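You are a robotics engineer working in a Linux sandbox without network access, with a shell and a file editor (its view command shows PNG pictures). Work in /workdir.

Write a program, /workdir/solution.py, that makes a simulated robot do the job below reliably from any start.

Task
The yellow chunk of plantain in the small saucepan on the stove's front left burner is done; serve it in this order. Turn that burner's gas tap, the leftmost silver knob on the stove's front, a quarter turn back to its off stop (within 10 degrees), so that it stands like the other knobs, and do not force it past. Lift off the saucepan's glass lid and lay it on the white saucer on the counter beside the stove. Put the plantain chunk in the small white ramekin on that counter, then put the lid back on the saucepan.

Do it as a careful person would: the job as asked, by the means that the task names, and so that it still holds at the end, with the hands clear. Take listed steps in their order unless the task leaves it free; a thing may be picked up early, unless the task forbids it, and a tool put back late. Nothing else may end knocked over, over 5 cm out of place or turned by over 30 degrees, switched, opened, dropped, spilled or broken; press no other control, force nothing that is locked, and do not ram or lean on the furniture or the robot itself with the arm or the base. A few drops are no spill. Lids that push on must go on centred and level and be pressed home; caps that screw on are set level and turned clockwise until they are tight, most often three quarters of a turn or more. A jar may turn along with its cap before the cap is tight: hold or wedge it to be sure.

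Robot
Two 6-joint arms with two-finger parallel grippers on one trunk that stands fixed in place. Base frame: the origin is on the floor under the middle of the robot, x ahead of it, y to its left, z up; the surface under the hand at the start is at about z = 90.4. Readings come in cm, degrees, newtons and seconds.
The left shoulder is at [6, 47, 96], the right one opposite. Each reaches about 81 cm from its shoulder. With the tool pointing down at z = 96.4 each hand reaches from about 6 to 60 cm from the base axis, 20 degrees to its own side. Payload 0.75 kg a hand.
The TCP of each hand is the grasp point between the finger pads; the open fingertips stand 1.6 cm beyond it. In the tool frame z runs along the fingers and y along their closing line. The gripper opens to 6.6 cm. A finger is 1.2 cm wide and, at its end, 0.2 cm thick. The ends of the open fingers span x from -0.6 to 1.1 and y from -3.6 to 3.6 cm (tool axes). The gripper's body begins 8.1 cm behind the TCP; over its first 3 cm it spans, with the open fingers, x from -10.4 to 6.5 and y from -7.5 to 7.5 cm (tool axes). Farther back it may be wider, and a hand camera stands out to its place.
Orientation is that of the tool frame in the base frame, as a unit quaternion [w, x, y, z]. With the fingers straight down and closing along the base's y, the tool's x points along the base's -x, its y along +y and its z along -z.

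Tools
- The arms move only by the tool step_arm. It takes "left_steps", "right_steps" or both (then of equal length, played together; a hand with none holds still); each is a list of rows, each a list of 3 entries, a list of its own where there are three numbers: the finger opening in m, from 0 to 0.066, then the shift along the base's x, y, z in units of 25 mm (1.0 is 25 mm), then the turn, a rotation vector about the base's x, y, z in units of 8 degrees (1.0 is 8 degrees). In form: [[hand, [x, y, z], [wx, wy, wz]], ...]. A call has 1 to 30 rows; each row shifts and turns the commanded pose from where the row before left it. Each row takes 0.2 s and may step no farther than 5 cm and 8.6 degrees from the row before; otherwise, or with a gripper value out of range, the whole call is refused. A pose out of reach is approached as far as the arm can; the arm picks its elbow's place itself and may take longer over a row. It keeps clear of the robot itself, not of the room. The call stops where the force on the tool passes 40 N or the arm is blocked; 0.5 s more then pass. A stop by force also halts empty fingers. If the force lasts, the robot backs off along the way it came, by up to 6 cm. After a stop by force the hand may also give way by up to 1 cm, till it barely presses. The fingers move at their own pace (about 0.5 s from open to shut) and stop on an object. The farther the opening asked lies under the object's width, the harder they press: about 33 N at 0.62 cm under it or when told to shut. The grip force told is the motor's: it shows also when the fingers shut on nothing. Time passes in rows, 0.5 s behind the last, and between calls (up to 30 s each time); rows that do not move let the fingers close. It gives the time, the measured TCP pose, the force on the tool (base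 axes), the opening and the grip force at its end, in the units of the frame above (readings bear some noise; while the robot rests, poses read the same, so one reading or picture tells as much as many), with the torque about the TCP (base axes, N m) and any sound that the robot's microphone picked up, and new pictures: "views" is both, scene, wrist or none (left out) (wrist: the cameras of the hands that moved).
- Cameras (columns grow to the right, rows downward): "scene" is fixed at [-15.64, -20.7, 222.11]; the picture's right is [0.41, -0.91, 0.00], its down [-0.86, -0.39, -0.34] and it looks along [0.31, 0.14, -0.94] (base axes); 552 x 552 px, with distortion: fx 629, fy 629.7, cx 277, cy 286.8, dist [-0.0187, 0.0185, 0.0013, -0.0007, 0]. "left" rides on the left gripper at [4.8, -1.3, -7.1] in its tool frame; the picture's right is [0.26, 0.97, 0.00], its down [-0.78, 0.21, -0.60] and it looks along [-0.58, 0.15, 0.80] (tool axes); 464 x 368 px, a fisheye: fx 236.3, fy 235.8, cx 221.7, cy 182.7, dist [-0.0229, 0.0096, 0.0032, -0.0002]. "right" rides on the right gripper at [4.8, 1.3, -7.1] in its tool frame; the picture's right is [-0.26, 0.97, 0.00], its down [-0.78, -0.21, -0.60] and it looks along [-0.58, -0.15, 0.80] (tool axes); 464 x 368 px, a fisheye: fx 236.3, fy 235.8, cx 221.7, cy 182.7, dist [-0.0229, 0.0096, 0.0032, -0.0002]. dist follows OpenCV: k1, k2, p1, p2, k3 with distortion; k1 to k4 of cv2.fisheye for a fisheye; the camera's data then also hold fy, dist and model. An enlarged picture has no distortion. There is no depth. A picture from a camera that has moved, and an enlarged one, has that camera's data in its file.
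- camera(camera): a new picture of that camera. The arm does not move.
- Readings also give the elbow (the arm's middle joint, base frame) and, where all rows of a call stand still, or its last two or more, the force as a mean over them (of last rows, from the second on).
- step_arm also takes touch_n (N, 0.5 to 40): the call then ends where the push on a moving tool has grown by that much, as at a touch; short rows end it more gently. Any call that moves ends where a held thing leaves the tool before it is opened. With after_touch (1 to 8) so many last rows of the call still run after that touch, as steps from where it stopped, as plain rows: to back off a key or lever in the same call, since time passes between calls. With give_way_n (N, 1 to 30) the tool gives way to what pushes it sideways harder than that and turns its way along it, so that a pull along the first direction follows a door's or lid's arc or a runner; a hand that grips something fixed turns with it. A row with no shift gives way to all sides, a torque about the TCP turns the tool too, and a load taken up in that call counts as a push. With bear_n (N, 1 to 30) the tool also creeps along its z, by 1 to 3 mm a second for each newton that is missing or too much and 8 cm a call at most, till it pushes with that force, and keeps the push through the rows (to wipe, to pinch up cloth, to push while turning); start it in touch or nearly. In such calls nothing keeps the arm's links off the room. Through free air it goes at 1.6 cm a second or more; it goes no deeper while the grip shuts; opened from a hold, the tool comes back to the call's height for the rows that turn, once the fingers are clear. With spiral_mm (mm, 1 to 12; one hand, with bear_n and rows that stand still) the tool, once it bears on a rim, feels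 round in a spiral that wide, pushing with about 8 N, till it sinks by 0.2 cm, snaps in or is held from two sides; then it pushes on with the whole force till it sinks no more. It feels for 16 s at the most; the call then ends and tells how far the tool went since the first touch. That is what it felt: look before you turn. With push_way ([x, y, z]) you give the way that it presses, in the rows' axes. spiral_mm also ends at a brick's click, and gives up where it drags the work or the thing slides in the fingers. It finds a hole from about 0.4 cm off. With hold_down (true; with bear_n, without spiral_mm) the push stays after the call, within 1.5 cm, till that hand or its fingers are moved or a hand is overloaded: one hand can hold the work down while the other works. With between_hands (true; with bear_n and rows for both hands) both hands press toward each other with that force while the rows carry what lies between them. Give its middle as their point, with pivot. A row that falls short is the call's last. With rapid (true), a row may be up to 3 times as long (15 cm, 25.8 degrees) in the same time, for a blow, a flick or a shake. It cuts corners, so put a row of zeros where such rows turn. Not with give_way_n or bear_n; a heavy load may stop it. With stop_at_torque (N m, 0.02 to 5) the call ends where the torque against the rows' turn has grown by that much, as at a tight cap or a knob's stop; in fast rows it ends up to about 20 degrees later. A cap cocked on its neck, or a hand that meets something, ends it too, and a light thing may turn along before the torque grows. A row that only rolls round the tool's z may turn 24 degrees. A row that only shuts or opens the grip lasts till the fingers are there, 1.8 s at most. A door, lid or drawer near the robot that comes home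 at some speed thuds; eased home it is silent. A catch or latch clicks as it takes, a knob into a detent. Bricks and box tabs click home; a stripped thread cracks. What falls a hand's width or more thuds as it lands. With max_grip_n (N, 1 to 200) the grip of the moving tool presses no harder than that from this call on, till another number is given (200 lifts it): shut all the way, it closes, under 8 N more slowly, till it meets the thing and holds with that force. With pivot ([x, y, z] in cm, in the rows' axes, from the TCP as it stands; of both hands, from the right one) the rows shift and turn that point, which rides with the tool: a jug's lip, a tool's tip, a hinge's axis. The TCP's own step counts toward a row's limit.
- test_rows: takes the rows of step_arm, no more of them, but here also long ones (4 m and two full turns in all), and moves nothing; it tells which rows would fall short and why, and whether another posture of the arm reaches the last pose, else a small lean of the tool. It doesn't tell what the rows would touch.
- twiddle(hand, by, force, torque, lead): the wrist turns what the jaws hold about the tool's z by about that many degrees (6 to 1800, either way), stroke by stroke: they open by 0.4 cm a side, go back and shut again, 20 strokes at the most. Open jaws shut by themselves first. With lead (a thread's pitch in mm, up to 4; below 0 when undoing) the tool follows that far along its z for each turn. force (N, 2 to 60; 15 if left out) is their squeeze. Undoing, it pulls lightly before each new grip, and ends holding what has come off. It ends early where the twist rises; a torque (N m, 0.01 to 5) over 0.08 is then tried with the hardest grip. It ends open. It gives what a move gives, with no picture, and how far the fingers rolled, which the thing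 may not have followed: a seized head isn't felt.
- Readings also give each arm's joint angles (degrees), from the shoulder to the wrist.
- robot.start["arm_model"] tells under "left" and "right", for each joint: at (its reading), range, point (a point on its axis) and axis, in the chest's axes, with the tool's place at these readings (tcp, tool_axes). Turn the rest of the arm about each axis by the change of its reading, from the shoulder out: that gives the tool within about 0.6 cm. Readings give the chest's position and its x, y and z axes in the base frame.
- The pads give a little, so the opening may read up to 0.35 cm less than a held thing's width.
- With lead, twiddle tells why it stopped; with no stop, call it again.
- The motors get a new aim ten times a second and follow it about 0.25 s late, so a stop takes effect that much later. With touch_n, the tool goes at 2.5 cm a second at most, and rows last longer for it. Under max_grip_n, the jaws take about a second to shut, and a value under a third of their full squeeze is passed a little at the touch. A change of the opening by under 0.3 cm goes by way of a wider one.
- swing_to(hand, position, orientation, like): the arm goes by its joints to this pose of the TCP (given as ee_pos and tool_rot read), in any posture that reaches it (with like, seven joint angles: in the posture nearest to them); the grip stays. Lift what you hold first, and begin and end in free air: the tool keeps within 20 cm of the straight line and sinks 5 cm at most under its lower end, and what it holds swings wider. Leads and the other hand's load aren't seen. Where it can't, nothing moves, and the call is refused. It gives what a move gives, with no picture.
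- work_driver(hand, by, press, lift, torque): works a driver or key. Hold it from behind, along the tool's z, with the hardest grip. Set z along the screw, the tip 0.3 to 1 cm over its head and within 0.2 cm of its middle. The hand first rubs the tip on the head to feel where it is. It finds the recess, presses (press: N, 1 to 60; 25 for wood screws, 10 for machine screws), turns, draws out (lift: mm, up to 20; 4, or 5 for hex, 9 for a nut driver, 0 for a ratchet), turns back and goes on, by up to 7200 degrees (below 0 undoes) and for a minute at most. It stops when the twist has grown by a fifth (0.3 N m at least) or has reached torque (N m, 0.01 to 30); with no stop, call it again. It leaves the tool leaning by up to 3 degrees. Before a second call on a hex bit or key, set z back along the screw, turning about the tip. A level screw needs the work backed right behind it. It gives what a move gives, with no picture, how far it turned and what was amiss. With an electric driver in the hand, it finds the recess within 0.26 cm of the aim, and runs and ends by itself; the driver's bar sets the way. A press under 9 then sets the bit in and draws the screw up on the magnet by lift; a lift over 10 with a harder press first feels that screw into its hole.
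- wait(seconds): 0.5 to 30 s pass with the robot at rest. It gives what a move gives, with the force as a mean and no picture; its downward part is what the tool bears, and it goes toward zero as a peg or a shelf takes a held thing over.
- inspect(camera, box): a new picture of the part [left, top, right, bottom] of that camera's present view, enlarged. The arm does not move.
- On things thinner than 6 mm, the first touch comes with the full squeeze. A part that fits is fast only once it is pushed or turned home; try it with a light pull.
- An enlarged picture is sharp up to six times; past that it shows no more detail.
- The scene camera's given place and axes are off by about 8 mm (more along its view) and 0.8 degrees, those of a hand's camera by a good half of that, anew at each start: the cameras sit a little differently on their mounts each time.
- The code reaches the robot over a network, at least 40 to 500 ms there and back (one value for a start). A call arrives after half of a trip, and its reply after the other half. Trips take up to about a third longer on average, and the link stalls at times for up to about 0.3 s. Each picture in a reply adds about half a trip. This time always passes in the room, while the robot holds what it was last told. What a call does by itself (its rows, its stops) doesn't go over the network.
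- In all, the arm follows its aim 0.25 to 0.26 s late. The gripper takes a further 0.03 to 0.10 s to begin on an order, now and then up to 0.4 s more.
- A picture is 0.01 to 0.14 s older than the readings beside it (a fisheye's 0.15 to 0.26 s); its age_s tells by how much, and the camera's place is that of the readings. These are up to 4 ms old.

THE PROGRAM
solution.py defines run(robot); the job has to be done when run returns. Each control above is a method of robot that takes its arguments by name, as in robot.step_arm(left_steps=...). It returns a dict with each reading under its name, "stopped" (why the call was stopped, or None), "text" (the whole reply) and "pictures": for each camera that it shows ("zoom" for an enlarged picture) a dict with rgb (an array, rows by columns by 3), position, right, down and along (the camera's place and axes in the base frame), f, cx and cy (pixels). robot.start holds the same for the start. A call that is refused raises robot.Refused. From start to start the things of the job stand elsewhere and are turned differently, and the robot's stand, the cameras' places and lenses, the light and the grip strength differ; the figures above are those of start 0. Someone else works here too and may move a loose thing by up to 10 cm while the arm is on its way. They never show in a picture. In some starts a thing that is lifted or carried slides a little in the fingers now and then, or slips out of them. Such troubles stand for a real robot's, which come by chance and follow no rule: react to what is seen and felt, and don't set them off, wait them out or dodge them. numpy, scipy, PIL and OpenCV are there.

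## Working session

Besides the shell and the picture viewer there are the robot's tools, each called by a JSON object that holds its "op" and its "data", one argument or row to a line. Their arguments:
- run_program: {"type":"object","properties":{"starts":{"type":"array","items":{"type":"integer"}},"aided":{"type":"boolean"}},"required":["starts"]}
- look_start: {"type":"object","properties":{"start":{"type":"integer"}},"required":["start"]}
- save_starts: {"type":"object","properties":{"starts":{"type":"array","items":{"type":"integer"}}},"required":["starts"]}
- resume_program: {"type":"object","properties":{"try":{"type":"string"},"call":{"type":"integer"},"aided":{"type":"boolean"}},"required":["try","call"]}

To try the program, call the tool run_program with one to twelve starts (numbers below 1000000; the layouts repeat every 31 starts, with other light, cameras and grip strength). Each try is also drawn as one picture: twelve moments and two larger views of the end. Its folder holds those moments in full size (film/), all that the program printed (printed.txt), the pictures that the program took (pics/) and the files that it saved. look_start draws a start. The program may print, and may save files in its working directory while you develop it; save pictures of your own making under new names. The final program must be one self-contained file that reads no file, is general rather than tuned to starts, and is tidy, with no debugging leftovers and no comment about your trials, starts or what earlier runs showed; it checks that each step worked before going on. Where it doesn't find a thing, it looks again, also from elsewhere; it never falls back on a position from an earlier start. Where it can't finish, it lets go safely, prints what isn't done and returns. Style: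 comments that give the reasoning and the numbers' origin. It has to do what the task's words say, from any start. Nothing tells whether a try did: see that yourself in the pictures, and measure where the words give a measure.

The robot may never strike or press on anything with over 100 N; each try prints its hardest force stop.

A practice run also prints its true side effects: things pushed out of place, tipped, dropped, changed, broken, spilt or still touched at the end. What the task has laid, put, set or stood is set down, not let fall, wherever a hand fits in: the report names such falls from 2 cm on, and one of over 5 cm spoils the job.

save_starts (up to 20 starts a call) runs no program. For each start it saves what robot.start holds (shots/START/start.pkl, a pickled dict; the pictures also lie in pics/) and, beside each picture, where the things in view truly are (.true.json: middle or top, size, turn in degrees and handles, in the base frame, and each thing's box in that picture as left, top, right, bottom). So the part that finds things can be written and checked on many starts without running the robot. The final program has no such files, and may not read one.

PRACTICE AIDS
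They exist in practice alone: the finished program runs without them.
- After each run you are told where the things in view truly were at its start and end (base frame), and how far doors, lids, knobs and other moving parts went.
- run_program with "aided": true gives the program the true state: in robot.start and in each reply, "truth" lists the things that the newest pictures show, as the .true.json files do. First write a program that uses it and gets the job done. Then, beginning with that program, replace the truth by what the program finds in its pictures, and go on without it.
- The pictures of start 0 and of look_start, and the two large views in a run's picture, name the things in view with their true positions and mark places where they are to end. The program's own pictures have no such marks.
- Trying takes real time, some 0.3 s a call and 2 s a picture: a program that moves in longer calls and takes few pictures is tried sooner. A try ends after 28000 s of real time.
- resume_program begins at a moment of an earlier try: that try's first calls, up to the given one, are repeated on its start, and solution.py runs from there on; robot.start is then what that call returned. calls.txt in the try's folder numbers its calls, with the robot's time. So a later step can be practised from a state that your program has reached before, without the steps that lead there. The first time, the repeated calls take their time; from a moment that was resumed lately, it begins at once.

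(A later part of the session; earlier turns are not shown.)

```bash
cd /workdir && cat src/40_cook.py
```

```text
# ---------------------------------------------------------------- lid and plantain

# Measured sizes (cm). For each dish: its rim above the floor, the lid's place above that rim when
# it lies there, the dish's own floor below the rim, and the rim's radius inside and outside.
Dish = namedtuple("Dish", "height seat depth inner outer")
DISHES = {"saucepan": Dish(101.05, 3.9, 7.45, 6.25, 6.8),
          "ramekin": Dish(94.85, 4.8, 4.45, 4.2, 4.9),
          "saucer": Dish(91.7, 4.4, 1.2, 6.6, 7.0)}
COUNTER = 90.0
OVER_POTS = 113.0      # with the TCP this high the fingertips clear the tallest pot (110.8)
BURNER = np.array([14.5, -3.4, 15.85])   # from the tap's pivot to the place of a pan on its burner
CHUNK_MIDDLE = 1.7     # the plantain is 3.4 high and 3.6 wide
CHUNK_OPENING = 5.0    # any wider, and the fingers' backs near the pan's rim
SURE = 0.33            # a thing in plain view scores 0.4 or more; chance patterns stay under 0.3
LIKELY = 0.22          # enough for a half-hidden thing right where it has just been seen
TRIES = 8              # carries and setbacks allowed for one step of the job


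class Cook:
    """Does the steps of the job, and keeps track of where the things are."""

    def __init__(self, robot):
        self.robot = robot
        self.right, self.left = Arm(robot, "right"), Arm(robot, "left")
        self.arm = self.right            # the one at work; the other waits at home
        self.scene_shift = np.zeros(3)   # the scene camera's error, as a shift
        self.places = {}
        self.first_seat = None           # the pan's place as the lid showed it before it was lifted
        self.lid_up = UP
        self.lid_on = "saucepan"         # None while it is carried or lies anywhere else
        self.plantain_in = "saucepan"    # likewise
        self.astray = None               # the lid or the plantain, when it has to be sought afresh
        self.held = None                 # the lid or the plantain, when it is in the fingers
        self.hold = np.zeros(3)          # its place in the tool frame
        self.hold_up = UP                # the held lid's up in that frame
        self.bound_for = "saucepan"      # the dish that the load is being taken to

    # ---- seeing

    def scene(self):
        """A picture of the scene camera. A held lid is left out of it, since its ring passes for the pan's."""
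        view = View(self.robot.camera(camera="scene")["pictures"]["scene"])
        view.pos = view.pos + self.scene_shift
        if self.held == "lid":
            view.cover(self.arm.pos + 1.15 * LID_BAND[0])
        return view

    def look(self):
        """A picture of the working hand's camera, with its load marked as hiding what is behind."""
        self.check_load()
        arm = self.arm
        view = arm.look()
        load = arm.pos + arm.axes @ self.hold
        if self.held == "plantain":
            view.cover(load + lathe((2.3, -2.3), (2.3, 2.3)))
        elif self.held == "lid":
            # The lid may slide or swivel in the fingers at any time, so it is measured in every picture.
            lid = matches(view, "lid", load, 0.8, 0.5, 4.0, arm.axes @ self.hold_up)[0]
            if lid.score < LIKELY:
                wider = matches(view, "lid", arm.pos, 1.5, 1.0, 21.0, arm.axes @ self.hold_up)[0]
                lid = wider if wider.score > lid.score + 0.05 else lid
            trace("held", arm.axes.T @ (lid.pos - arm.pos), "lean", np.degrees(lid.up[:2]), float(lid.score), arm.width)
            self.hold, self.hold_up = arm.axes.T @ (lid.pos - arm.pos), arm.axes.T @ lid.up
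            cover_lid(view, lid)
        return view

    def check_load(self):
        """Notice by the fingers' width that their load is gone."""
        if self.held and self.arm.width < 1.5:   # less than the lid's stem
            self.places[self.held] = self.arm.pos + self.arm.axes @ self.hold
            self.astray, self.held = self.held, None
            raise Failed(f"the {self.astray} slipped out of the fingers")

    def sight(self, view, name, radius, least=SURE):
        """Find a round thing near its last place and note where it is; returns the sighting or None."""
        # The hand's errors make up to 1.5 cm of height, but that far down the inner edge of the pan's
        # rim passes for the outer one. To the scene camera, far above, neither height nor lean shows.
        close = view.tcp is not None
        height_doubt = 0.1 if not close else 0.2 if radius < 1 else 0.7 if name == "saucepan" else 1.5
        # Knob and band together show the lid's lean. A bare rim tells little about its own.
        lean = (4.0 if close else 2.0, self.lid_up) if name == "lid" else (1.2, UP)
        seen = matches(view, name, self.places[name], radius, height_doubt, *lean)[0]
        trace("sight", name, radius, seen.pos, "lean", np.degrees(seen.up[:2]), float(seen.score), "moved", seen.pos - self.places[name])
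        if seen.score < least:
            return None
        if name == "lid":
            self.note_lid(seen.pos, seen.up)
        else:   # looks in quick succession are averaged
            self.places[name] = seen.pos if radius > 1 else (seen.pos + self.places[name]) / 2
        return seen

    def note_lid(self, pos, up):
        self.places["lid"], self.lid_up = pos, up
        if self.lid_on:
            self.places[self.lid_on] = pos - DISHES[self.lid_on].seat * UP

    def search(self, name, radius=14.0):
        """Seek a round thing with both cameras, by default as far round as someone may have moved it.

        Between the looks the hand goes to other places, since it may be what hides the thing.
        At the last a faint match will do, for it is checked from close by before anything is touched.
        """
        arm = self.arm
        for aside, least in ((None, SURE), (0, SURE), (12, SURE), (-12, LIKELY)):
            if aside is not None:
                way = arm.outward(self.places[name])
                vantage = at_height(self.places[name] - 18.0 * way + aside * np.cross(UP, way), OVER_POTS)
                self.travel(vantage, arm.axes if self.held else arm.facing(vantage, 25))
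            if self.sight(self.scene(), name, radius, least):
                return
            view = self.look()
            if name in DISHES:   # from close by, one white rim may pass for the other
                for other in {"saucer", "ramekin"} & set(self.places) - {name}:
                    view.cover(self.places[other] + 1.1 * SHAPES[other][0].points)
            if self.sight(view, name, radius):
                return
        if name == "lid":
            self.astray, self.lid_on = "lid", None
        raise Failed(f"the {name} was not found")

    def find(self, name):
        """See a round thing from where the hand is. If it is elsewhere, the way to it has to be planned anew."""
        seen = self.sight(self.look(), name, 3.0)
        if seen is None:
            self.search(name)
            raise Failed(f"the {name} was not where it had been")
        return seen

    # ---- moving about

    def over(self, point):
        """`point`, raised so that the hand and its load clear everything there.

        A change of direction lets the soft joints drop the hand by up to 2 cm, so 3 cm are kept clear.
        """
        tops = [self.places["saucepan"]] + ([] if self.held == "lid" else [self.places["lid"] + UP])
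        # 17 cm are two radii and a margin; beyond them the way may sink at 45 degrees.
        top = max(place[2] - max(0.0, apart(point, place) - 17.0) for place in tops)
        hang = {"lid": LID_DEPTH, "plantain": 3.5, None: 2.2}[self.held]   # under the TCP
        return at_height(point, max(point[2], max(top, DISHES["ramekin"].height) + 3.0 + hang))

    def travel(self, pos, axes):
        """Go to a pose in short legs, no higher than need be: a load that slips should not fall far."""
        arm = self.arm
        start, first = arm.pos, arm.axes
        turn = rotvec(axes @ first.T)
        if apart(start, pos) > 5.0:
            if self.over(start)[2] > start[2] + 1.0:
                arm.go(arm.in_reach(self.over(start), first), first, pace=1.5, within=1.0)
            legs = int(np.ceil(apart(start, pos) / 9.0))
            for share in np.arange(1, legs + 1) / legs:
                between = rot(share * turn) @ first
                arm.go(arm.in_reach(self.over(start + share * (pos - start)), between), between, pace=2.0)
        arm.go(arm.in_reach(pos, axes), axes, pace=1.5, within=0.8)

    def park(self):
        """Take the empty hand home, over the pots' lids."""
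        arm = self.arm
        if norm(arm.pos - arm.home) > 3.0:
            arm.go(arm.in_reach(at_height(arm.pos, max(arm.pos[2], OVER_POTS)), arm.axes))
            arm.go(arm.home, FINGERS_DOWN)

    def work_with(self, arm):
        if arm is not self.arm:
            self.park()
            self.arm = arm

    def release(self, opening):
        """Open, and draw up and back to where the camera has the load in view."""
        arm = self.arm
        self.check_load()
        self.places[self.held] = arm.pos + arm.axes @ self.hold
        arm.grip(opening)
        self.astray, self.held = self.held, None   # until it is seen to lie right
        arm.rise(6.0)
        arm.go(arm.in_reach(arm.pos - 3.5 * arm.axes[:, 2], arm.axes), pace=1.5)

    # ---- the tap and the dishes

    def close_tap(self):
        """Find the covered pan in the right arm's reach, and turn off the tap in front of it."""
        arm, pan = self.arm, DISHES["saucepan"]
        self.park()
        self.astray, self.lid_on = None, "saucepan"
        self.note_lid(at_height(arm.home + [20.0, 12.0, 0], pan.height + pan.seat), UP)
        self.search("lid", 30.0)
        pivot = turn_off_tap(arm, self.places["saucepan"] - BURNER)
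        # The hand's camera has now placed the stove exactly, which shows the scene camera's error.
        shift = at_height(pivot + BURNER - self.places["saucepan"], 0)
        self.scene_shift = self.scene_shift + shift
        self.note_lid(self.places["lid"] + shift, UP)
        return True

    def find_dishes(self):
        """Find the saucer and the ramekin on the counter to the stove's left."""
        self.park()
        for name in ("saucer", "ramekin"):
            self.places[name] = at_height(self.places["saucepan"] + [4.0, 33.0, 0], DISHES[name].height)
            self.search(name, 28.0)
        return True

    # ---- the lid

    def find_fallen_lid(self):
        """Seek the lid wherever it may lie: roughly from above, then with the nearer hand's camera."""
        self.park()
        guess = at_height(self.places["lid"], 99.0)   # halfway between lying on the counter and on the pan
        seen = spot_fallen_lid(self.scene(), guess, 25.0, 0.1)
        trace("fallen scene", seen)
        guess = seen.pos if seen.score > LIKELY else guess
        self.places["lid"] = at_height(guess, 104.0)   # keeps the hand over it at any height
        self.work_with(min((self.right, self.left), key=lambda arm: apart(arm.shoulder, guess)))
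        arm = self.arm
        arm.grip(OPEN)
        for back in (8.0, 14.0, 2.0):
            self.travel(*arm.aim_tips(at_height(guess - back * arm.outward(guess), 111.0), least=20))
            arm.calibrate()
            seen = spot_fallen_lid(self.look(), guess, 14.0, 6.0)
            trace("fallen wrist", seen)
            if seen.score > SURE + 0.05:   # so many leans give chance more room
                self.note_lid(seen.pos, seen.up)
                self.astray = None
                return
        raise Failed("the lid was not found lying with its knob up")

    def lid_tilt(self, arm, *names):
        """The tilt at which an arm can hold the lid over each of the places: 3 cm over, and 7 over the pan."""
        seats = [self.places[name] + (DISHES[name].seat if name in DISHES else 0.0) * UP for name in names]
        return arm.tilt_for(*[seat + (7.0 if seat[2] > 103 else 3.0) * UP for seat in seats])

    def plan_lid(self, goal):
        """Which arm takes the lid, and at what tilt; it has to keep that tilt to keep the lid level.

        Only the right arm reaches the pan. Where it would take a tilt of over 45 degrees to go
        all the way, the ramekin, which both arms reach, holds the lid while they change.
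        """
        arms, plans = (self.right, self.left), []
        onward = min(self.lid_tilt(arm, "ramekin", goal) for arm in arms)
        for arm in arms:
            direct, halfway = self.lid_tilt(arm, "lid", goal), self.lid_tilt(arm, "lid", "ramekin")
            plans.append((direct, direct, arm))
            if self.lid_on != "ramekin":
                plans.append((45.5 + max(halfway, onward) / 10, halfway, arm))
        cost, tilt, arm = min(plans, key=lambda plan: plan[0])
        trace("plan", arm.side, tilt, [(p[0], p[2].side) for p in plans])
        if cost == np.inf:
            raise Failed(f"no arm can take the lid to the {goal}")
        return arm, tilt

    def pinch_pose(self, tilt, back):
        """The pose `back` short of the knob, at `tilt` to the lid's own up, or flatter if the reach asks."""
        arm, place = self.arm, self.places["lid"]
        for flatter in range(40):
            axes = leaning(self.lid_up) @ arm.facing(place, tilt + flatter)
            if arm.reaches(place + 2.0 * UP, axes):
                break
        return place - back * axes[:, 2], axes

    def take_lid(self, tilt):
        arm = self.arm
        arm.grip(OPEN)
        arm.calibrate()
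        self.travel(*self.pinch_pose(tilt, 10.0))
        for back in (5.5, 2.5, 0.0):
            arm.calibrate()
            lid = self.find("lid")
            if self.lid_on in ("saucepan", "ramekin"):   # on a rim it lies level, which shows the hand's true turn
                self.note_lid(arm.level_by(lid), UP)
            if back:
                arm.go(*self.pinch_pose(tilt, back), pace=1.0)
        if not arm.close_in(*self.pinch_pose(tilt, 0.0)):
            raise Failed("the fingers did not get round the lid's knob")
        self.hold, self.hold_up = arm.axes.T @ (self.places["lid"] - arm.pos), arm.axes.T @ self.lid_up
        if not 3.0 < arm.grip(0, max_grip_n=200) < 4.5:   # the knob is 4.1 wide
            arm.grip(OPEN)
            raise Failed("the fingers missed the lid's knob")
        if self.lid_on == "saucepan":
            self.first_seat = self.places["saucepan"]
        self.held, self.lid_on = "lid", None
        arm.go(arm.in_reach(arm.pos + 3.0 * UP, arm.axes), pace=0.7, within=1.0)   # its skirt sits 0.8 deep in the pan
        self.look()
        if tilt_of(arm.axes @ self.hold_up) > 8:   # it lay aslant: level it once its low edge is clear
            arm.go(arm.in_reach(arm.pos + 3.0 * UP, arm.axes), pace=1.0)
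            axes = leaning(arm.axes @ self.hold_up).T @ arm.axes
            arm.go(arm.in_reach(arm.pos, axes), axes, pace=1.0)

    def seat_pose(self, name, above, back=0.0):
        """The pose that holds the lid level, `above` its seat on a dish and `back` toward the shoulder."""
        arm, place = self.arm, self.places[name]
        axes = arm.facing(place, tilt_of(-self.hold_up))
        axes = leaning(axes @ self.hold_up).T @ axes
        return place + (DISHES[name].seat + above) * UP - back * arm.outward(place) - axes @ self.hold, axes

    def lay_lid(self, goal):
        """Lay the held lid on the goal or, if this grip does not reach there, where it can be gripped anew."""
        arm = self.arm
        name = next((name for name in (goal, "ramekin", "saucepan", "saucer")
                     if arm.stretch(*self.seat_pose(name, 2.0)) < FULL_STRETCH - 0.3), None)
        if name is None:
            raise Failed("no dish is in reach of the lid")
        self.bound_for = name
        self.travel(*self.seat_pose(name, 7.0, 4.0))   # from there the whole rim shows through the glass
        self.find(name)
        if arm.stretch(*self.seat_pose(name, 2.0)) > FULL_STRETCH:
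            raise Failed(f"the {name} is out of reach with this grip")
        for above, back in ((6.0, 1.5), (4.0, 0.7)):   # lower still, the lid's band hides most of the rim
            pos, axes = self.seat_pose(name, above, back)
            arm.go(arm.in_reach(pos, axes), axes, pace=1.0)
            if not self.sight(self.look(), name, 0.8, LIKELY):
                raise Failed(f"the {name} went out of sight")
        if name == "saucepan" and self.first_seat is not None:
            # The lid has 0.3 cm of play. The shiny rim may mislead by twice that, while the arm repeats
            # itself to 0.15 cm. So unless the pan has moved, the first try goes where the lid came from.
            if apart(self.first_seat, self.places[name]) < 1.0:
                self.places[name] = self.first_seat
            self.first_seat = None
        arm.go(*self.seat_pose(name, 2.2), pace=0.7)
        self.look()
        pos, axes = self.seat_pose(name, 1.0)
        arm.go(pos, axes, pace=0.5)
        trace("over seat", arm.pos - pos)
        arm.lower(6)
        trace("on seat", arm.pos - pos + UP)
        if arm.pos[2] > pos[2] + 0.5:
            raise Failed(f"the lid did not come down on the {name}")
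        self.release(OPEN)
        self.lid_up = UP
        lid = self.sight(self.look(), "lid", 3.0)
        if lid is None:
            raise Failed(f"the lid did not stay on the {name}")
        self.astray = None
        miss = lid.pos - self.places[name] - DISHES[name].seat * UP
        trace("laid", name, miss, np.degrees(lid.up[:2]))
        # With its skirt caught on the pan's rim it leans by 4 degrees, and the sight is good to 1.5.
        # In the saucer's hollow it may lean and yet lie well.
        off, lean = {"saucepan": (1.2, 2.5), "ramekin": (1.2, 4.0), "saucer": (2.0, 9.0)}[name]
        if norm(miss[:2]) > off or abs(miss[2]) > 0.7 or tilt_of(lid.up) > lean:
            raise Failed(f"the lid does not lie right on the {name}")
        self.lid_on = name

    def move_lid(self, goal):
        """One carry of the lid toward its goal; returns whether it is there."""
        if self.astray:
            self.find_fallen_lid()
        if not self.held:
            arm, tilt = self.plan_lid(goal)
            self.work_with(arm)
            self.take_lid(tilt)
        self.lay_lid(goal)
        return self.lid_on == goal

    # ---- the plantain

    def clearance(self, pos, axes, width):
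        """How far the fingers stay from the walls of the pan and the ramekin, up to 1 cm."""
        fingers = pos + np.concatenate([finger_body(width, side, 0.33) for side in (-1, 1)]) @ axes.T
        gap = 1.0
        for name in ("saucepan", "ramekin"):
            place, dish = self.places[name], DISHES[name]
            radii = np.linalg.norm((fingers - place)[fingers[:, 2] < place[2] + 0.3, :2], axis=1)
            inside = apart(pos + axes @ TIP, place) < dish.inner
            gap = (dish.inner - radii if inside else radii - dish.outer).min(initial=gap)
        return gap

    def find_fallen_plantain(self):
        """Seek the plantain from above, then get its height from two looks of the hand's camera, 8 cm apart."""
        arm = self.arm
        self.park()
        arm.grip(CHUNK_OPENING)
        guess = at_height(self.places["plantain"], 94.0)   # halfway between lying on the counter and in the pan
        seen = spot_plantain(self.scene(), guess, 35.0)
        guess = guess if seen is None else seen
        sideways, rays = np.cross(UP, arm.outward(guess)), []
        for aside, back in ((-4, 3), (4, 3), (0, -3), (0, 9), (-8, 3), (8, 3)):
            self.travel(*arm.aim_tips(self.over(guess + 10.0 * UP + aside * sideways - back * arm.outward(guess))))
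            view = self.look()
            seen = spot_plantain(view, guess, 8.0 if rays else 20.0)
            if seen is not None:
                guess = seen
                rays.append((view.pos, np.eye(3) - np.outer(unit(seen - view.pos), unit(seen - view.pos))))
            if len(rays) == 2:
                break
        else:
            raise Failed("the plantain was not found")
        patch = np.linalg.solve(sum(across for _, across in rays), sum(across @ eye for eye, across in rays))
        trace("fallen plantain", patch)
        # The patch is its top and part of its side, whose middle lies about 0.8 over its own.
        self.places["plantain"] = at_height(patch, max(patch[2] - 0.8, COUNTER + CHUNK_MIDDLE))
        self.astray = None
        for name in ("saucepan", "ramekin"):
            if apart(patch, self.places[name]) < DISHES[name].inner and patch[2] < self.places[name][2]:
                self.plantain_in = name

    def stance_for(self, tips):
        """The plainest least tilt, lean and roll at which the open fingers keep clear of the dishes' walls."""
        def cost(stance):
            pos, axes = self.arm.aim_tips(tips, *stance)
            squeeze = max(0.0, -self.clearance(pos, axes, CHUNK_OPENING)) + norm(pos + axes @ TIP - tips)
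            return abs(stance[0] - LEAST_TILT) + abs(stance[1]) + abs(stance[2]) / 3 + 100 * squeeze

        return min(itertools.product((LEAST_TILT, -10, 18), (0, 15, -15), (0, 45, -45, 90, -90)), key=cost)

    def take_plantain(self):
        arm, stance = self.arm, ()
        chunk = self.places.get("plantain", self.places["saucepan"] - 6.0 * UP)
        arm.grip(CHUNK_OPENING)
        self.travel(*arm.aim_tips(self.over(chunk + 11.5 * UP - 2.0 * arm.outward(chunk))))
        if self.plantain_in:
            self.find("saucepan")
            chunk = at_height(chunk, self.places["saucepan"][2] - DISHES["saucepan"].depth + CHUNK_MIDDLE)
        for above in (7.5, 4.0, 1.4):
            # In the pan its sides mirror the dark steel, so the yellow patch is nearly all top.
            patch = spot_plantain(self.look(), chunk + (1.3 if self.plantain_in else 0.8) * UP, 7.0)
            if patch is None:
                self.places["plantain"], self.astray, self.plantain_in = chunk, "plantain", None
                raise Failed("the plantain was not where it had been")
            chunk = at_height(patch, chunk[2])
            stance = stance or self.stance_for(chunk)
            trace("chunk", chunk, chunk - self.places["saucepan"], stance)
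            arm.go(*arm.aim_tips(chunk + above * (UP - 0.1 * arm.outward(chunk)), *stance), pace=0.8)
        pos, axes = arm.aim_tips(chunk - 0.2 * UP, *stance)
        there = arm.close_in(pos, axes)
        trace("at chunk", there, arm.pos - pos, float(self.clearance(pos, axes, 5.0)), tilt_of(-axes[:, 2]))
        if norm(arm.pos - pos) > 1.3:
            raise Failed("the fingers did not get round the plantain")
        if not 2.8 < arm.grip(0, max_grip_n=12) < 4.6:   # lightly, for it is soft
            arm.grip(CHUNK_OPENING)
            raise Failed("the fingers missed the plantain")
        self.held, self.plantain_in, self.hold = "plantain", None, arm.axes.T @ (chunk - arm.pos)
        self.bound_for = "ramekin"
        arm.go(*arm.aim_tips(chunk + 11.0 * UP, *stance), pace=1.0, within=1.0)

    def serving_pose(self, above, back=0.0):
        """The pose that holds the plantain as deep in the ramekin as the fingers fit, or `above` that."""
        arm, place = self.arm, self.places["ramekin"]
        pos, axes = arm.aim_tips(place - UP)
        if norm(pos + axes @ TIP - place + UP) > 1.0:
            raise Failed("the ramekin is out of reach")
        # Slanted fingers fit better toward the far side, where the floor leaves the chunk 1.6 to spare.
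        middle = place + (CHUNK_MIDDLE + 0.3 - DISHES["ramekin"].depth) * UP
        middle = middle + min(0.025 * tilt_of(-axes[:, 2]), 1.0) * arm.outward(place)
        while self.clearance(middle - axes @ self.hold, axes, arm.width + 0.7) < 0.2:
            middle = middle + 0.1 * UP
        return middle + above * UP - back * arm.outward(place) - axes @ self.hold, axes

    def put_plantain(self):
        arm = self.arm
        self.travel(*self.serving_pose(8.5, 3.0))
        self.find("ramekin")
        for above, back in ((6.5, 1.0), (4.0, 0.3)):
            pos, axes = self.serving_pose(above, back)
            arm.go(arm.in_reach(pos, axes), axes, pace=1.0)
            if not self.sight(self.look(), "ramekin", 0.8, LIKELY):
                raise Failed("the ramekin went out of sight")
        for above in (2.0, 0.9):
            arm.go(*self.serving_pose(above), pace=0.6)
        pos, axes = self.serving_pose(0.0)
        there = arm.close_in(pos, axes)
        trace("at ramekin", there, arm.pos - pos, pos + axes @ self.hold - self.places["ramekin"], tilt_of(-axes[:, 2]))
        if arm.pos[2] > pos[2] + 1.2:
            raise Failed("the plantain did not come down in the ramekin")
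        self.release(arm.width + 0.8)
        view = self.look()
        seen = self.sight(view, "ramekin", 3.0) and spot_plantain(view, self.places["ramekin"] - 1.8 * UP, 3.0)
        trace("served", seen if seen is None else seen - self.places["ramekin"])
        if seen is None:
            raise Failed("the plantain was not seen in the ramekin")
        self.astray, self.plantain_in = None, "ramekin"

    def move_plantain(self):
        """Take the plantain to the ramekin; returns whether it is there."""
        self.work_with(self.right)
        if self.astray:
            self.find_fallen_plantain()
        if self.plantain_in != "ramekin":
            if not self.held:
                self.take_plantain()
            self.put_plantain()
        return True

    # ---- setbacks

    def persist(self, step, *arguments):
        """Repeat a step till it reports its goal. After a setback the hand first draws clear."""
        why = "it took too many moves"
        for _ in range(TRIES):
            try:
                self.check_load()
                if step(*arguments):
                    return
            except (Failed, self.robot.Refused) as setback:
                why = setback
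                trace("SETBACK", str(why))
                if self.arm.pos[2] < 110:
                    self.arm.shift(3.0 * UP - 1.5 * self.arm.axes[:, 2], pace=1.0)
        raise Failed(why)

    def let_go(self):
        """Set a load down on whatever is where it was bound for, and take the hand home."""
        arm = self.arm
        if self.held and arm.width > 1.5:
            self.travel(self.places[self.bound_for] + 9.0 * UP, arm.axes)
            for _ in range(2):
                arm.lower(30)
            self.release(arm.width + 1.5)
        self.park()
```

```bash
cd /workdir && cat src/10_base.py src/15_shapes.py
```

```text
import copy
import itertools
from collections import namedtuple

import cv2
import numpy as np
from scipy.ndimage import map_coordinates
from scipy.optimize import least_squares
from scipy.spatial.transform import Rotation

AHEAD, LEFT, UP = np.eye(3)
FINGERS_DOWN = np.diag([-1.0, 1.0, -1.0])

# Robot: from its description and from arm_model.
OPEN = 6.6            # widest opening
TIP = np.array([0.3, 0.0, 1.6])   # middle of the fingertips' end, tool frame
HAND_LENGTH = 20.0    # wrist joint to TCP


class Failed(Exception):
    """A step could not be finished."""


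# ---------------------------------------------------------------- geometry

def rot(vector):
    """Rotation matrix of a rotation vector in degrees."""
    return Rotation.from_rotvec(np.asarray(vector, float), degrees=True).as_matrix()


def rotvec(matrix):
    return Rotation.from_matrix(matrix).as_rotvec(degrees=True)


def from_quat(q):
    return Rotation.from_quat([q[1], q[2], q[3], q[0]]).as_matrix()


def norm(vector):
    return float(np.linalg.norm(vector))


def unit(vectors):
    return vectors / (np.linalg.norm(vectors, axis=-1, keepdims=True) + 1e-12)


def at_height(point, z):
    return np.array([point[0], point[1], z], float)


def apart(a, b):
    """Distance of two points as seen from above."""
    return norm(np.subtract(a[:2], b[:2]))


def tilt_of(direction):
    """Degrees between a unit vector and straight up."""
    return float(np.degrees(np.arccos(np.clip(direction[2], -1, 1))))


def slanted(tilt, heading=0.0):
    """Tool axes that lean `tilt` degrees forward of straight down, fingers closing level."""
    return rot(heading * UP) @ rot(-tilt * LEFT) @ FINGERS_DOWN


# ---------------------------------------------------------------- pictures

class View:
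    """A picture with its camera model; maps between base-frame points and pixels."""

    def __init__(self, picture):
        self.rgb = picture["rgb"]
        self.size = np.array(self.rgb.shape[1::-1])
        self.focal = np.array([picture["f"], picture.get("fy", picture["f"])])
        self.centre = np.array([picture["cx"], picture["cy"]])
        self.fisheye = picture.get("model") == "fisheye"
        k = np.asarray(picture.get("dist", np.zeros(4)), float)
        # The scene lens's tangential terms shift a pixel by under 0.5 px and are left out.
        self.poly = [k[3], k[2], k[1], k[0], 1] if self.fisheye else [k[1], k[0], 1]
        self.pos = np.array(picture["position"], float)
        u, _, v = np.linalg.svd(np.array([picture["right"], picture["down"], picture["along"]]).T)
        self.axes = u @ v
        self.tcp = None
        self.free = np.ones(self.rgb.shape[:2], np.uint8)   # 0 where the robot itself is in the picture
        self.channels = {}
        self.smooth = cv2.GaussianBlur(self.rgb.astype(np.float32), (0, 0), 0.8)
        self.grey = self.smooth.mean(2)
        self.log = np.log(self.grey + 12)   # 12 grey levels keep the grain of black parts down

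    def turned(self, turn):
        """This view if the hand were turned about its TCP by the rotation vector `turn`."""
        view, matrix = copy.copy(self), rot(turn)
        view.pos, view.axes = self.tcp + matrix @ (self.pos - self.tcp), matrix @ self.axes
        return view

    def project(self, points):
        c = (np.asarray(points, float) - self.pos) @ self.axes
        side = np.hypot(c[..., 0], c[..., 1]) + 1e-9
        t = np.arctan2(side, c[..., 2]) if self.fisheye else side / np.maximum(c[..., 2], 1e-3)
        radius = t * np.polyval(self.poly, np.minimum(t * t, 2.0))
        return self.centre + self.focal * c[..., :2] * (radius / side)[..., None]

    def ray(self, pixels):
        xy = (np.asarray(pixels, float) - self.centre) / self.focal
        t = radius = np.linalg.norm(xy, axis=-1) + 1e-9
        for _ in range(6):
            t = radius / np.polyval(self.poly, t * t)
        angle = t if self.fisheye else np.arctan(t)
        c = np.concatenate([xy * (np.sin(angle) / radius)[..., None], np.cos(angle)[..., None]], -1)
        return c @ self.axes.T

    def on_level(self, pixels, z):
        """Where the pixels' rays meet the level plane at height z."""
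        rays = self.ray(pixels)
        return self.pos + rays * ((z - self.pos[2]) / np.minimum(rays[..., 2:], -1e-3))

    def scale(self, point):
        """Pixels per cm at a point."""
        return self.focal[0] / norm(point - self.pos)

    def shows(self, pixels):
        """Which pixels lie in the picture and are not covered."""
        column, row = np.moveaxis(np.clip(pixels, 0, self.size - 1).astype(int), -1, 0)
        return np.all((pixels >= 3) & (pixels < self.size - 4), axis=-1) & (self.free[row, column] > 0)

    def cover(self, points):
        """Mark what a convex body hides."""
        hull = cv2.convexHull(np.clip(self.project(points), -2000, 2000).astype(np.int32))
        cv2.fillConvexPoly(self.free, hull, 0)
        cv2.polylines(self.free, [hull], True, 0, 7)


def sample(image, pixels):
    return map_coordinates(image, [pixels[..., 1], pixels[..., 0]], order=1, mode="nearest")


def outline_pixels(view, points, tangents):
    """Pixels of an outline's points, and the outline's normals in the picture."""
    pixels = view.project(points)
    t = unit(view.project(points + 0.01 * tangents) - pixels)
    return pixels, np.stack([t[..., 1], -t[..., 0]], -1)


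def nearest_edges(view, image, pixels, normals, reach, least, signed=True):
    """The steepest rise of `image` within `reach` pixels along each normal, to a part of a pixel."""
    steps = np.arange(-reach, reach + 0.01, 0.25)
    slope = np.gradient(sample(image, pixels[:, None] + steps[:, None] * normals[:, None]), 0.25, axis=1)
    slope = np.maximum(slope, 0) if signed else np.abs(slope)
    best, rows, near = slope.argmax(1), np.arange(len(pixels)), np.arange(-4, 5)
    weight = slope[rows[:, None], np.clip(best[:, None] + near, 0, len(steps) - 1)]
    offset = steps[best] + 0.25 * (weight @ near) / (weight.sum(1) + 1e-6)
    good = (slope[rows, best] > least) & (best > 0) & (best < len(steps) - 1)
    return pixels + offset[:, None] * normals, good


def blobs(mask, least):
    """Connected patches of a mask, each as an array of (column, row)."""
    count, labels, stats, _ = cv2.connectedComponentsWithStats(mask.astype(np.uint8))
    found = []
    for i in range(1, count):
        x, y, w, h, area = stats[i]
        if area >= least:
            found.append(np.argwhere(labels[y:y + h, x:x + w] == i)[:, ::-1] + np.array([x, y], float))
    return found


def finger_outline(width):
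    """The three straight edges of each finger that its camera sees, in the tool frame.

    They were triangulated from pictures of the fingers at several openings.
    """
    points, tangents = [], []
    for side in (-1, 1):
        y = width / 2
        for start, way, span, count, sense in (
                ((0.8, y + 0.17, 1.6), (0.21, 0.415, -1), (0.2, 2.6), 14, 1),
                ((0.8, y - 0.02, 1.6), (-1, 0, 0), (0.15, 0.85), 8, -1),
                ((-0.2, y - 0.02, 1.6), (-0.345, 0.093, -1), (0.2, 4.5), 14, -1)):
            start, way = np.array([start, way]) * [1, side, 1]
            points.append(start + np.linspace(*span, count)[:, None] * way)
            tangents.append(np.tile(way * sense * side, (count, 1)))
    return np.concatenate(points), np.concatenate(tangents)


def finger_body(width, side, flare=0.21):
    """Points along the four long edges of one finger, in the tool frame, from its tip to 7 cm behind it.

    `flare` is how fast it widens toward the camera; 0.33 takes in the bulge at its root as well.
    """
    back = np.linspace(0, 7, 29)
    inner, outer = 0.093 * back - 0.02, np.minimum(0.17 + 0.415 * back, 2.1)
    edges = ((0.8 + 0.1 * back, inner), (0.8 + flare * back, outer),
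             (-0.2 - 0.345 * back, inner), (-0.2 - 0.345 * back, outer))
    return np.concatenate([np.c_[x, side * (y + width / 2), 1.6 - back] for x, y in edges])


def fit_mount(view, width):
    """How far a hand camera (view in the tool frame) sits off its given place, and the share of edges that fit."""
    points, tangents = finger_outline(width)
    grid = np.arange(-2.2, 2.21, 0.12)   # over four times the stated error of the mount
    shifts = np.stack(np.meshgrid(grid, grid, grid[::2]), -1).reshape(-1, 3) @ view.axes.T
    _, normals = outline_pixels(view, points, tangents)
    pixels, step = view.project(points - shifts[:, None]), 4 * normals
    contrast = sample(view.log, pixels + step) - sample(view.log, pixels - step)
    shift = shifts[np.clip(contrast, -0.3, 0.6).mean(1).argmax()]
    for reach in (6, 4, 3):
        pixels, normals = outline_pixels(view, points - shift, tangents)
        edges, good = nearest_edges(view, view.grey, pixels, normals, reach, 2.0)
        good &= view.shows(pixels)
        if good.sum() < 20:
            return shift, 0.0
        fit = least_squares(lambda s: ((view.project(points - s) - edges) * normals).sum(1)[good],
                            shift, loss="soft_l1", f_scale=0.5)
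        shift = fit.x
    return shift, np.sum(np.abs(fit.fun) < 1.5) / len(points)


# ---------------------------------------------------------------- round things

def lathe(*profile):
    """Points of a round body from (radius, height) pairs."""
    angles = np.linspace(0, 2 * np.pi, 48, endpoint=False)
    return np.concatenate([np.c_[r * np.cos(angles), r * np.sin(angles), np.full(48, z)] for r, z in profile])


def leaning(up):
    """The least rotation that takes straight up to `up`."""
    axis = np.cross(UP, up)
    return rot(np.degrees(np.arctan2(norm(axis), up[2])) * unit(axis))


# A convex piece of a thing: its points, how many of its outline to use, the picture
# channel it shows in, and whether it is lighter (1) or darker (-1) than what is round it (0: either).
Part = namedtuple("Part", "points count channel polarity")
# A thing as it was found: its place, its own up, and how well its outline shows.
Sighting = namedtuple("Sighting", "pos up score")

# Sizes were measured on enlarged pictures from the side and from above. A dish's place is the middle
# of its rim. The lid's place is where it is pinched, just under the widest part of its black knob.
LID_DEPTH = 4.65    # from there down to the edge of its skirt
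LID_HEAD = lathe((1.47, 0.85), (1.86, 0.68), (2.06, 0.25), (1.99, -0.11), (1.67, -0.46), (0.95, -1.02))
LID_STEM = lathe((1.03, -0.65), (1.03, -2.35))
LID_BAND = (lathe((6.93, -3.72)), lathe((5.93, -3.56)), lathe((5.9, -LID_DEPTH)))   # outer edge, inner edge, skirt
SHAPES = {
    "knob": (Part(LID_HEAD, 40, "grey", -1),),
    "lid": (Part(LID_HEAD, 40, "grey", -1), Part(LID_STEM, 24, "grey", -1),
            Part(LID_BAND[0], 48, "grey", 0), Part(LID_BAND[1], 48, "grey", 0)),
    "saucepan": (Part(lathe((6.9, -0.2)), 64, "grey", 0),),
    "saucer": (Part(lathe((7.0, 0)), 64, "white", 1),),
    "ramekin": (Part(lathe((4.85, 0)), 64, "white", 1),),
}


def channel(view, name):
    """A picture in which a kind of thing stands out; logarithms make it the same in any light."""
    if name not in view.channels:
        r, _, b = np.moveaxis(np.log(view.smooth + 12), 2, 0)
        view.channels[name] = {"grey": view.log, "white": 2 * b - r}[name]
    return view.channels[name]


def silhouette(view, points, count):
    """Evenly spaced points round a convex body as the view sees it, with normals that point into it."""
    pixels = view.project(points)
    hull = cv2.convexHull(pixels.astype(np.float32), returnPoints=False).ravel()
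    hull = np.r_[hull, hull[0]]
    length = np.r_[0, np.cumsum(np.linalg.norm(np.diff(pixels[hull], axis=0), axis=1))]
    at = (np.arange(count) + 0.5) / count * length[-1]
    outline = np.stack([np.interp(at, length, column) for column in points[hull].T], 1)
    around = view.project(outline)
    along = unit(np.roll(around, -1, 0) - np.roll(around, 1, 0))
    normals = np.stack([along[:, 1], -along[:, 0]], 1)
    return outline, normals * np.sign(((around.mean(0) - around) * normals).sum())


def outlines(view, shape, pos, turn):
    """Each part with its silhouette, less what the shape's black parts hide or run into."""
    black = [(part, cv2.convexHull(view.project(pos + part.points @ turn.T).astype(np.float32)))
             for part in shape if part.polarity < 0]
    for part in shape:
        outline, normals = silhouette(view, pos + part.points @ turn.T, part.count)
        free = [all(other is part or cv2.pointPolygonTest(hull, tuple(pixel), True) < -2 for other, hull in black)
                for pixel in view.project(outline)]
        yield part, outline[free], normals[free]


def contrast(view, shape, pos, up, shifts, blur):
    """How well the shape's outline shows (up to 1) at each of the shifted places, to within `blur` cm.

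    What counts is that the picture changes across the outline and not along it.
    A speckled counter thus scores near 0, and a faint rim behind glass still scores well.
    """
    gap = max(1.5, blur * view.scale(pos))
    total, counted = np.zeros(len(shifts)), np.zeros(len(shifts))
    for part, outline, normals in outlines(view, shape, pos, leaning(up)):
        pixels, image = view.project(outline + shifts[:, None]), channel(view, part.channel)
        across, along = (sample(image, pixels + gap * way) - sample(image, pixels - gap * way)
                         for way in (normals, normals[:, ::-1] * [1, -1]))
        across = across * part.polarity if part.polarity else np.abs(across)
        fit = (np.maximum(across, 0) - 1.5 * np.abs(along)) / (np.abs(across) + 1.5 * np.abs(along) + 0.02)   # 0.02: the grain
        seen = view.shows(pixels)
        total += (np.maximum(fit, -0.5) * seen).sum(1)
        counted += 0.3 * len(outline) + 0.7 * seen.sum(1)   # what is hidden counts a little against a place
    return total / counted


def refine(view, shape, pos, up, prior, doubts):
    """Fit place and lean of a shape to the edges next to its outline."""
    x = np.r_[pos, rotvec(leaning(up))[:2]]
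    for reach in (0.5, 0.3, 0.2, 0.15):   # cm
        turn, terms = rot([x[3], x[4], 0]), []
        for part, outline, normals in outlines(view, shape, x[:3], turn):
            pixels = view.project(outline)
            edges, good = nearest_edges(view, channel(view, part.channel), pixels, normals * (part.polarity or 1),
                                        max(2.0, reach * view.scale(x[:3])), 0.015, part.polarity != 0)
            terms.append(np.c_[(outline - x[:3]) @ turn, edges, normals][good & view.shows(pixels)])
        terms = np.concatenate(terms)
        tolerance = max(0.8, 0.06 * view.scale(x[:3]))   # pixels; the models are good to 0.06 cm
        weight = min(1.0, np.sqrt(16 / max(len(terms), 1)))   # neighbouring edge points err together

        def misfit(y):
            pixels = view.project(y[:3] + terms[:, :3] @ rot([y[3], y[4], 0]).T)
            off = ((pixels - terms[:, 3:5]) * terms[:, 5:]).sum(1) / tolerance
            return np.r_[weight * np.sign(off) * np.sqrt(np.log1p(off ** 2)), (y - prior) / doubts]   # stray edges count little

        x = least_squares(misfit, x, max_nfev=15).x
    return x[:3], rot([x[3], x[4], 0]) @ UP


def leans_round(up, most):
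    """`up` and directions all round it, at most 7 degrees apart, out to `most` degrees."""
    rings = int(np.ceil(most / 7)) if most > 2 else 0   # the fit itself gets over 2 degrees
    return [up] + [leaning(up) @ rot(60 * k / ring * UP) @ rot(most * ring / rings * LEFT) @ UP
                   for ring in range(1, rings + 1) for k in range(6 * ring)]


def matches(view, name, guess, radius, height_doubt, lean_doubt, up=UP):
    """The five best matches of a thing within `radius` of `guess`, the best first: a coarse search, then fits."""
    shape, step = SHAPES[name], float(np.clip(radius / 15, 0.15, 0.35))
    grid = np.arange(-radius, radius + 1e-6, step)
    heights = np.arange(-round(height_doubt / 0.5), round(height_doubt / 0.5) + 1) * 0.5
    shifts = np.stack(np.meshgrid(grid, grid, heights), -1).reshape(-1, 3)
    shifts = shifts[np.hypot(shifts[:, 0], shifts[:, 1]) <= radius + 1e-6]
    ups, batches = leans_round(up, lean_doubt), np.array_split(shifts, len(shifts) // 5000 + 1)
    table = np.array([np.concatenate([contrast(view, shape, guess, its_up, batch, step) for batch in batches])
                      for its_up in ups])
    scores = table.max(0)
    prior = np.r_[guess, rotvec(leaning(up))[:2]]
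    doubts = np.array([radius, radius, height_doubt, lean_doubt, lean_doubt])
    found = []
    for _ in range(5):
        best = scores.argmax()
        scores[np.linalg.norm(shifts - shifts[best], axis=1) < 3.3 * step] = -1
        pos, its_up = refine(view, shape, guess + shifts[best], ups[table[:, best].argmax()], prior, doubts)
        found.append(Sighting(pos, its_up, contrast(view, shape, pos, its_up, np.zeros((1, 3)), 0.1)[0]))
    return sorted(found, key=lambda sighting: -sighting.score)


def spot_fallen_lid(view, guess, radius, height_doubt):
    """The best match of the lid at any lean up to 35 degrees. Its knob looks much the same at all of them."""
    knobs = matches(view, "knob", guess, radius, height_doubt, 0.1)
    return max((matches(view, "lid", knob.pos, 1.2, 1.2, 35.0)[0] for knob in knobs), key=lambda lid: lid.score)


def cover_lid(view, lid):
    """Mark what the knob and the steel band of a held lid hide; the glass can be seen through."""
    turn = leaning(lid.up)
    for part in (LID_HEAD, LID_STEM):
        view.cover(lid.pos + part @ turn.T)
    band = lid.pos + np.array(LID_BAND) @ turn.T
    for i in range(0, 48, 2):
        view.cover(band[:, [i - 2, i - 1, i]].reshape(-1, 3))


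def spot_plantain(view, guess, radius):
    """The yellow patch of the chunk's size that is nearest to `guess`, as a point at that height, or None.

    Its top has a yellowness of 0.4 or more in dim and in glaring light; its images in the steel stay under 0.28.
    It shows 9 to 16 square cm, give or take an error in the guessed height.
    """
    r, g, b = np.moveaxis(view.smooth, 2, 0)
    yellowness = (np.minimum(r, g) - b - 0.5 * (r - g)) / (g + 25)
    found = []
    for blob in blobs(yellowness > 0.3, 20):
        point = view.on_level(blob.mean(0), guess[2])
        area, slimness = len(blob) / view.scale(point) ** 2, np.linalg.cond(np.cov(blob.T))
        trace("patch", point, float(area), float(slimness))
        if 3 < area < 32 and slimness < 6 and apart(point, guess) < radius:
            found.append(point)
    return min(found, key=lambda point: apart(point, guess), default=None)
```

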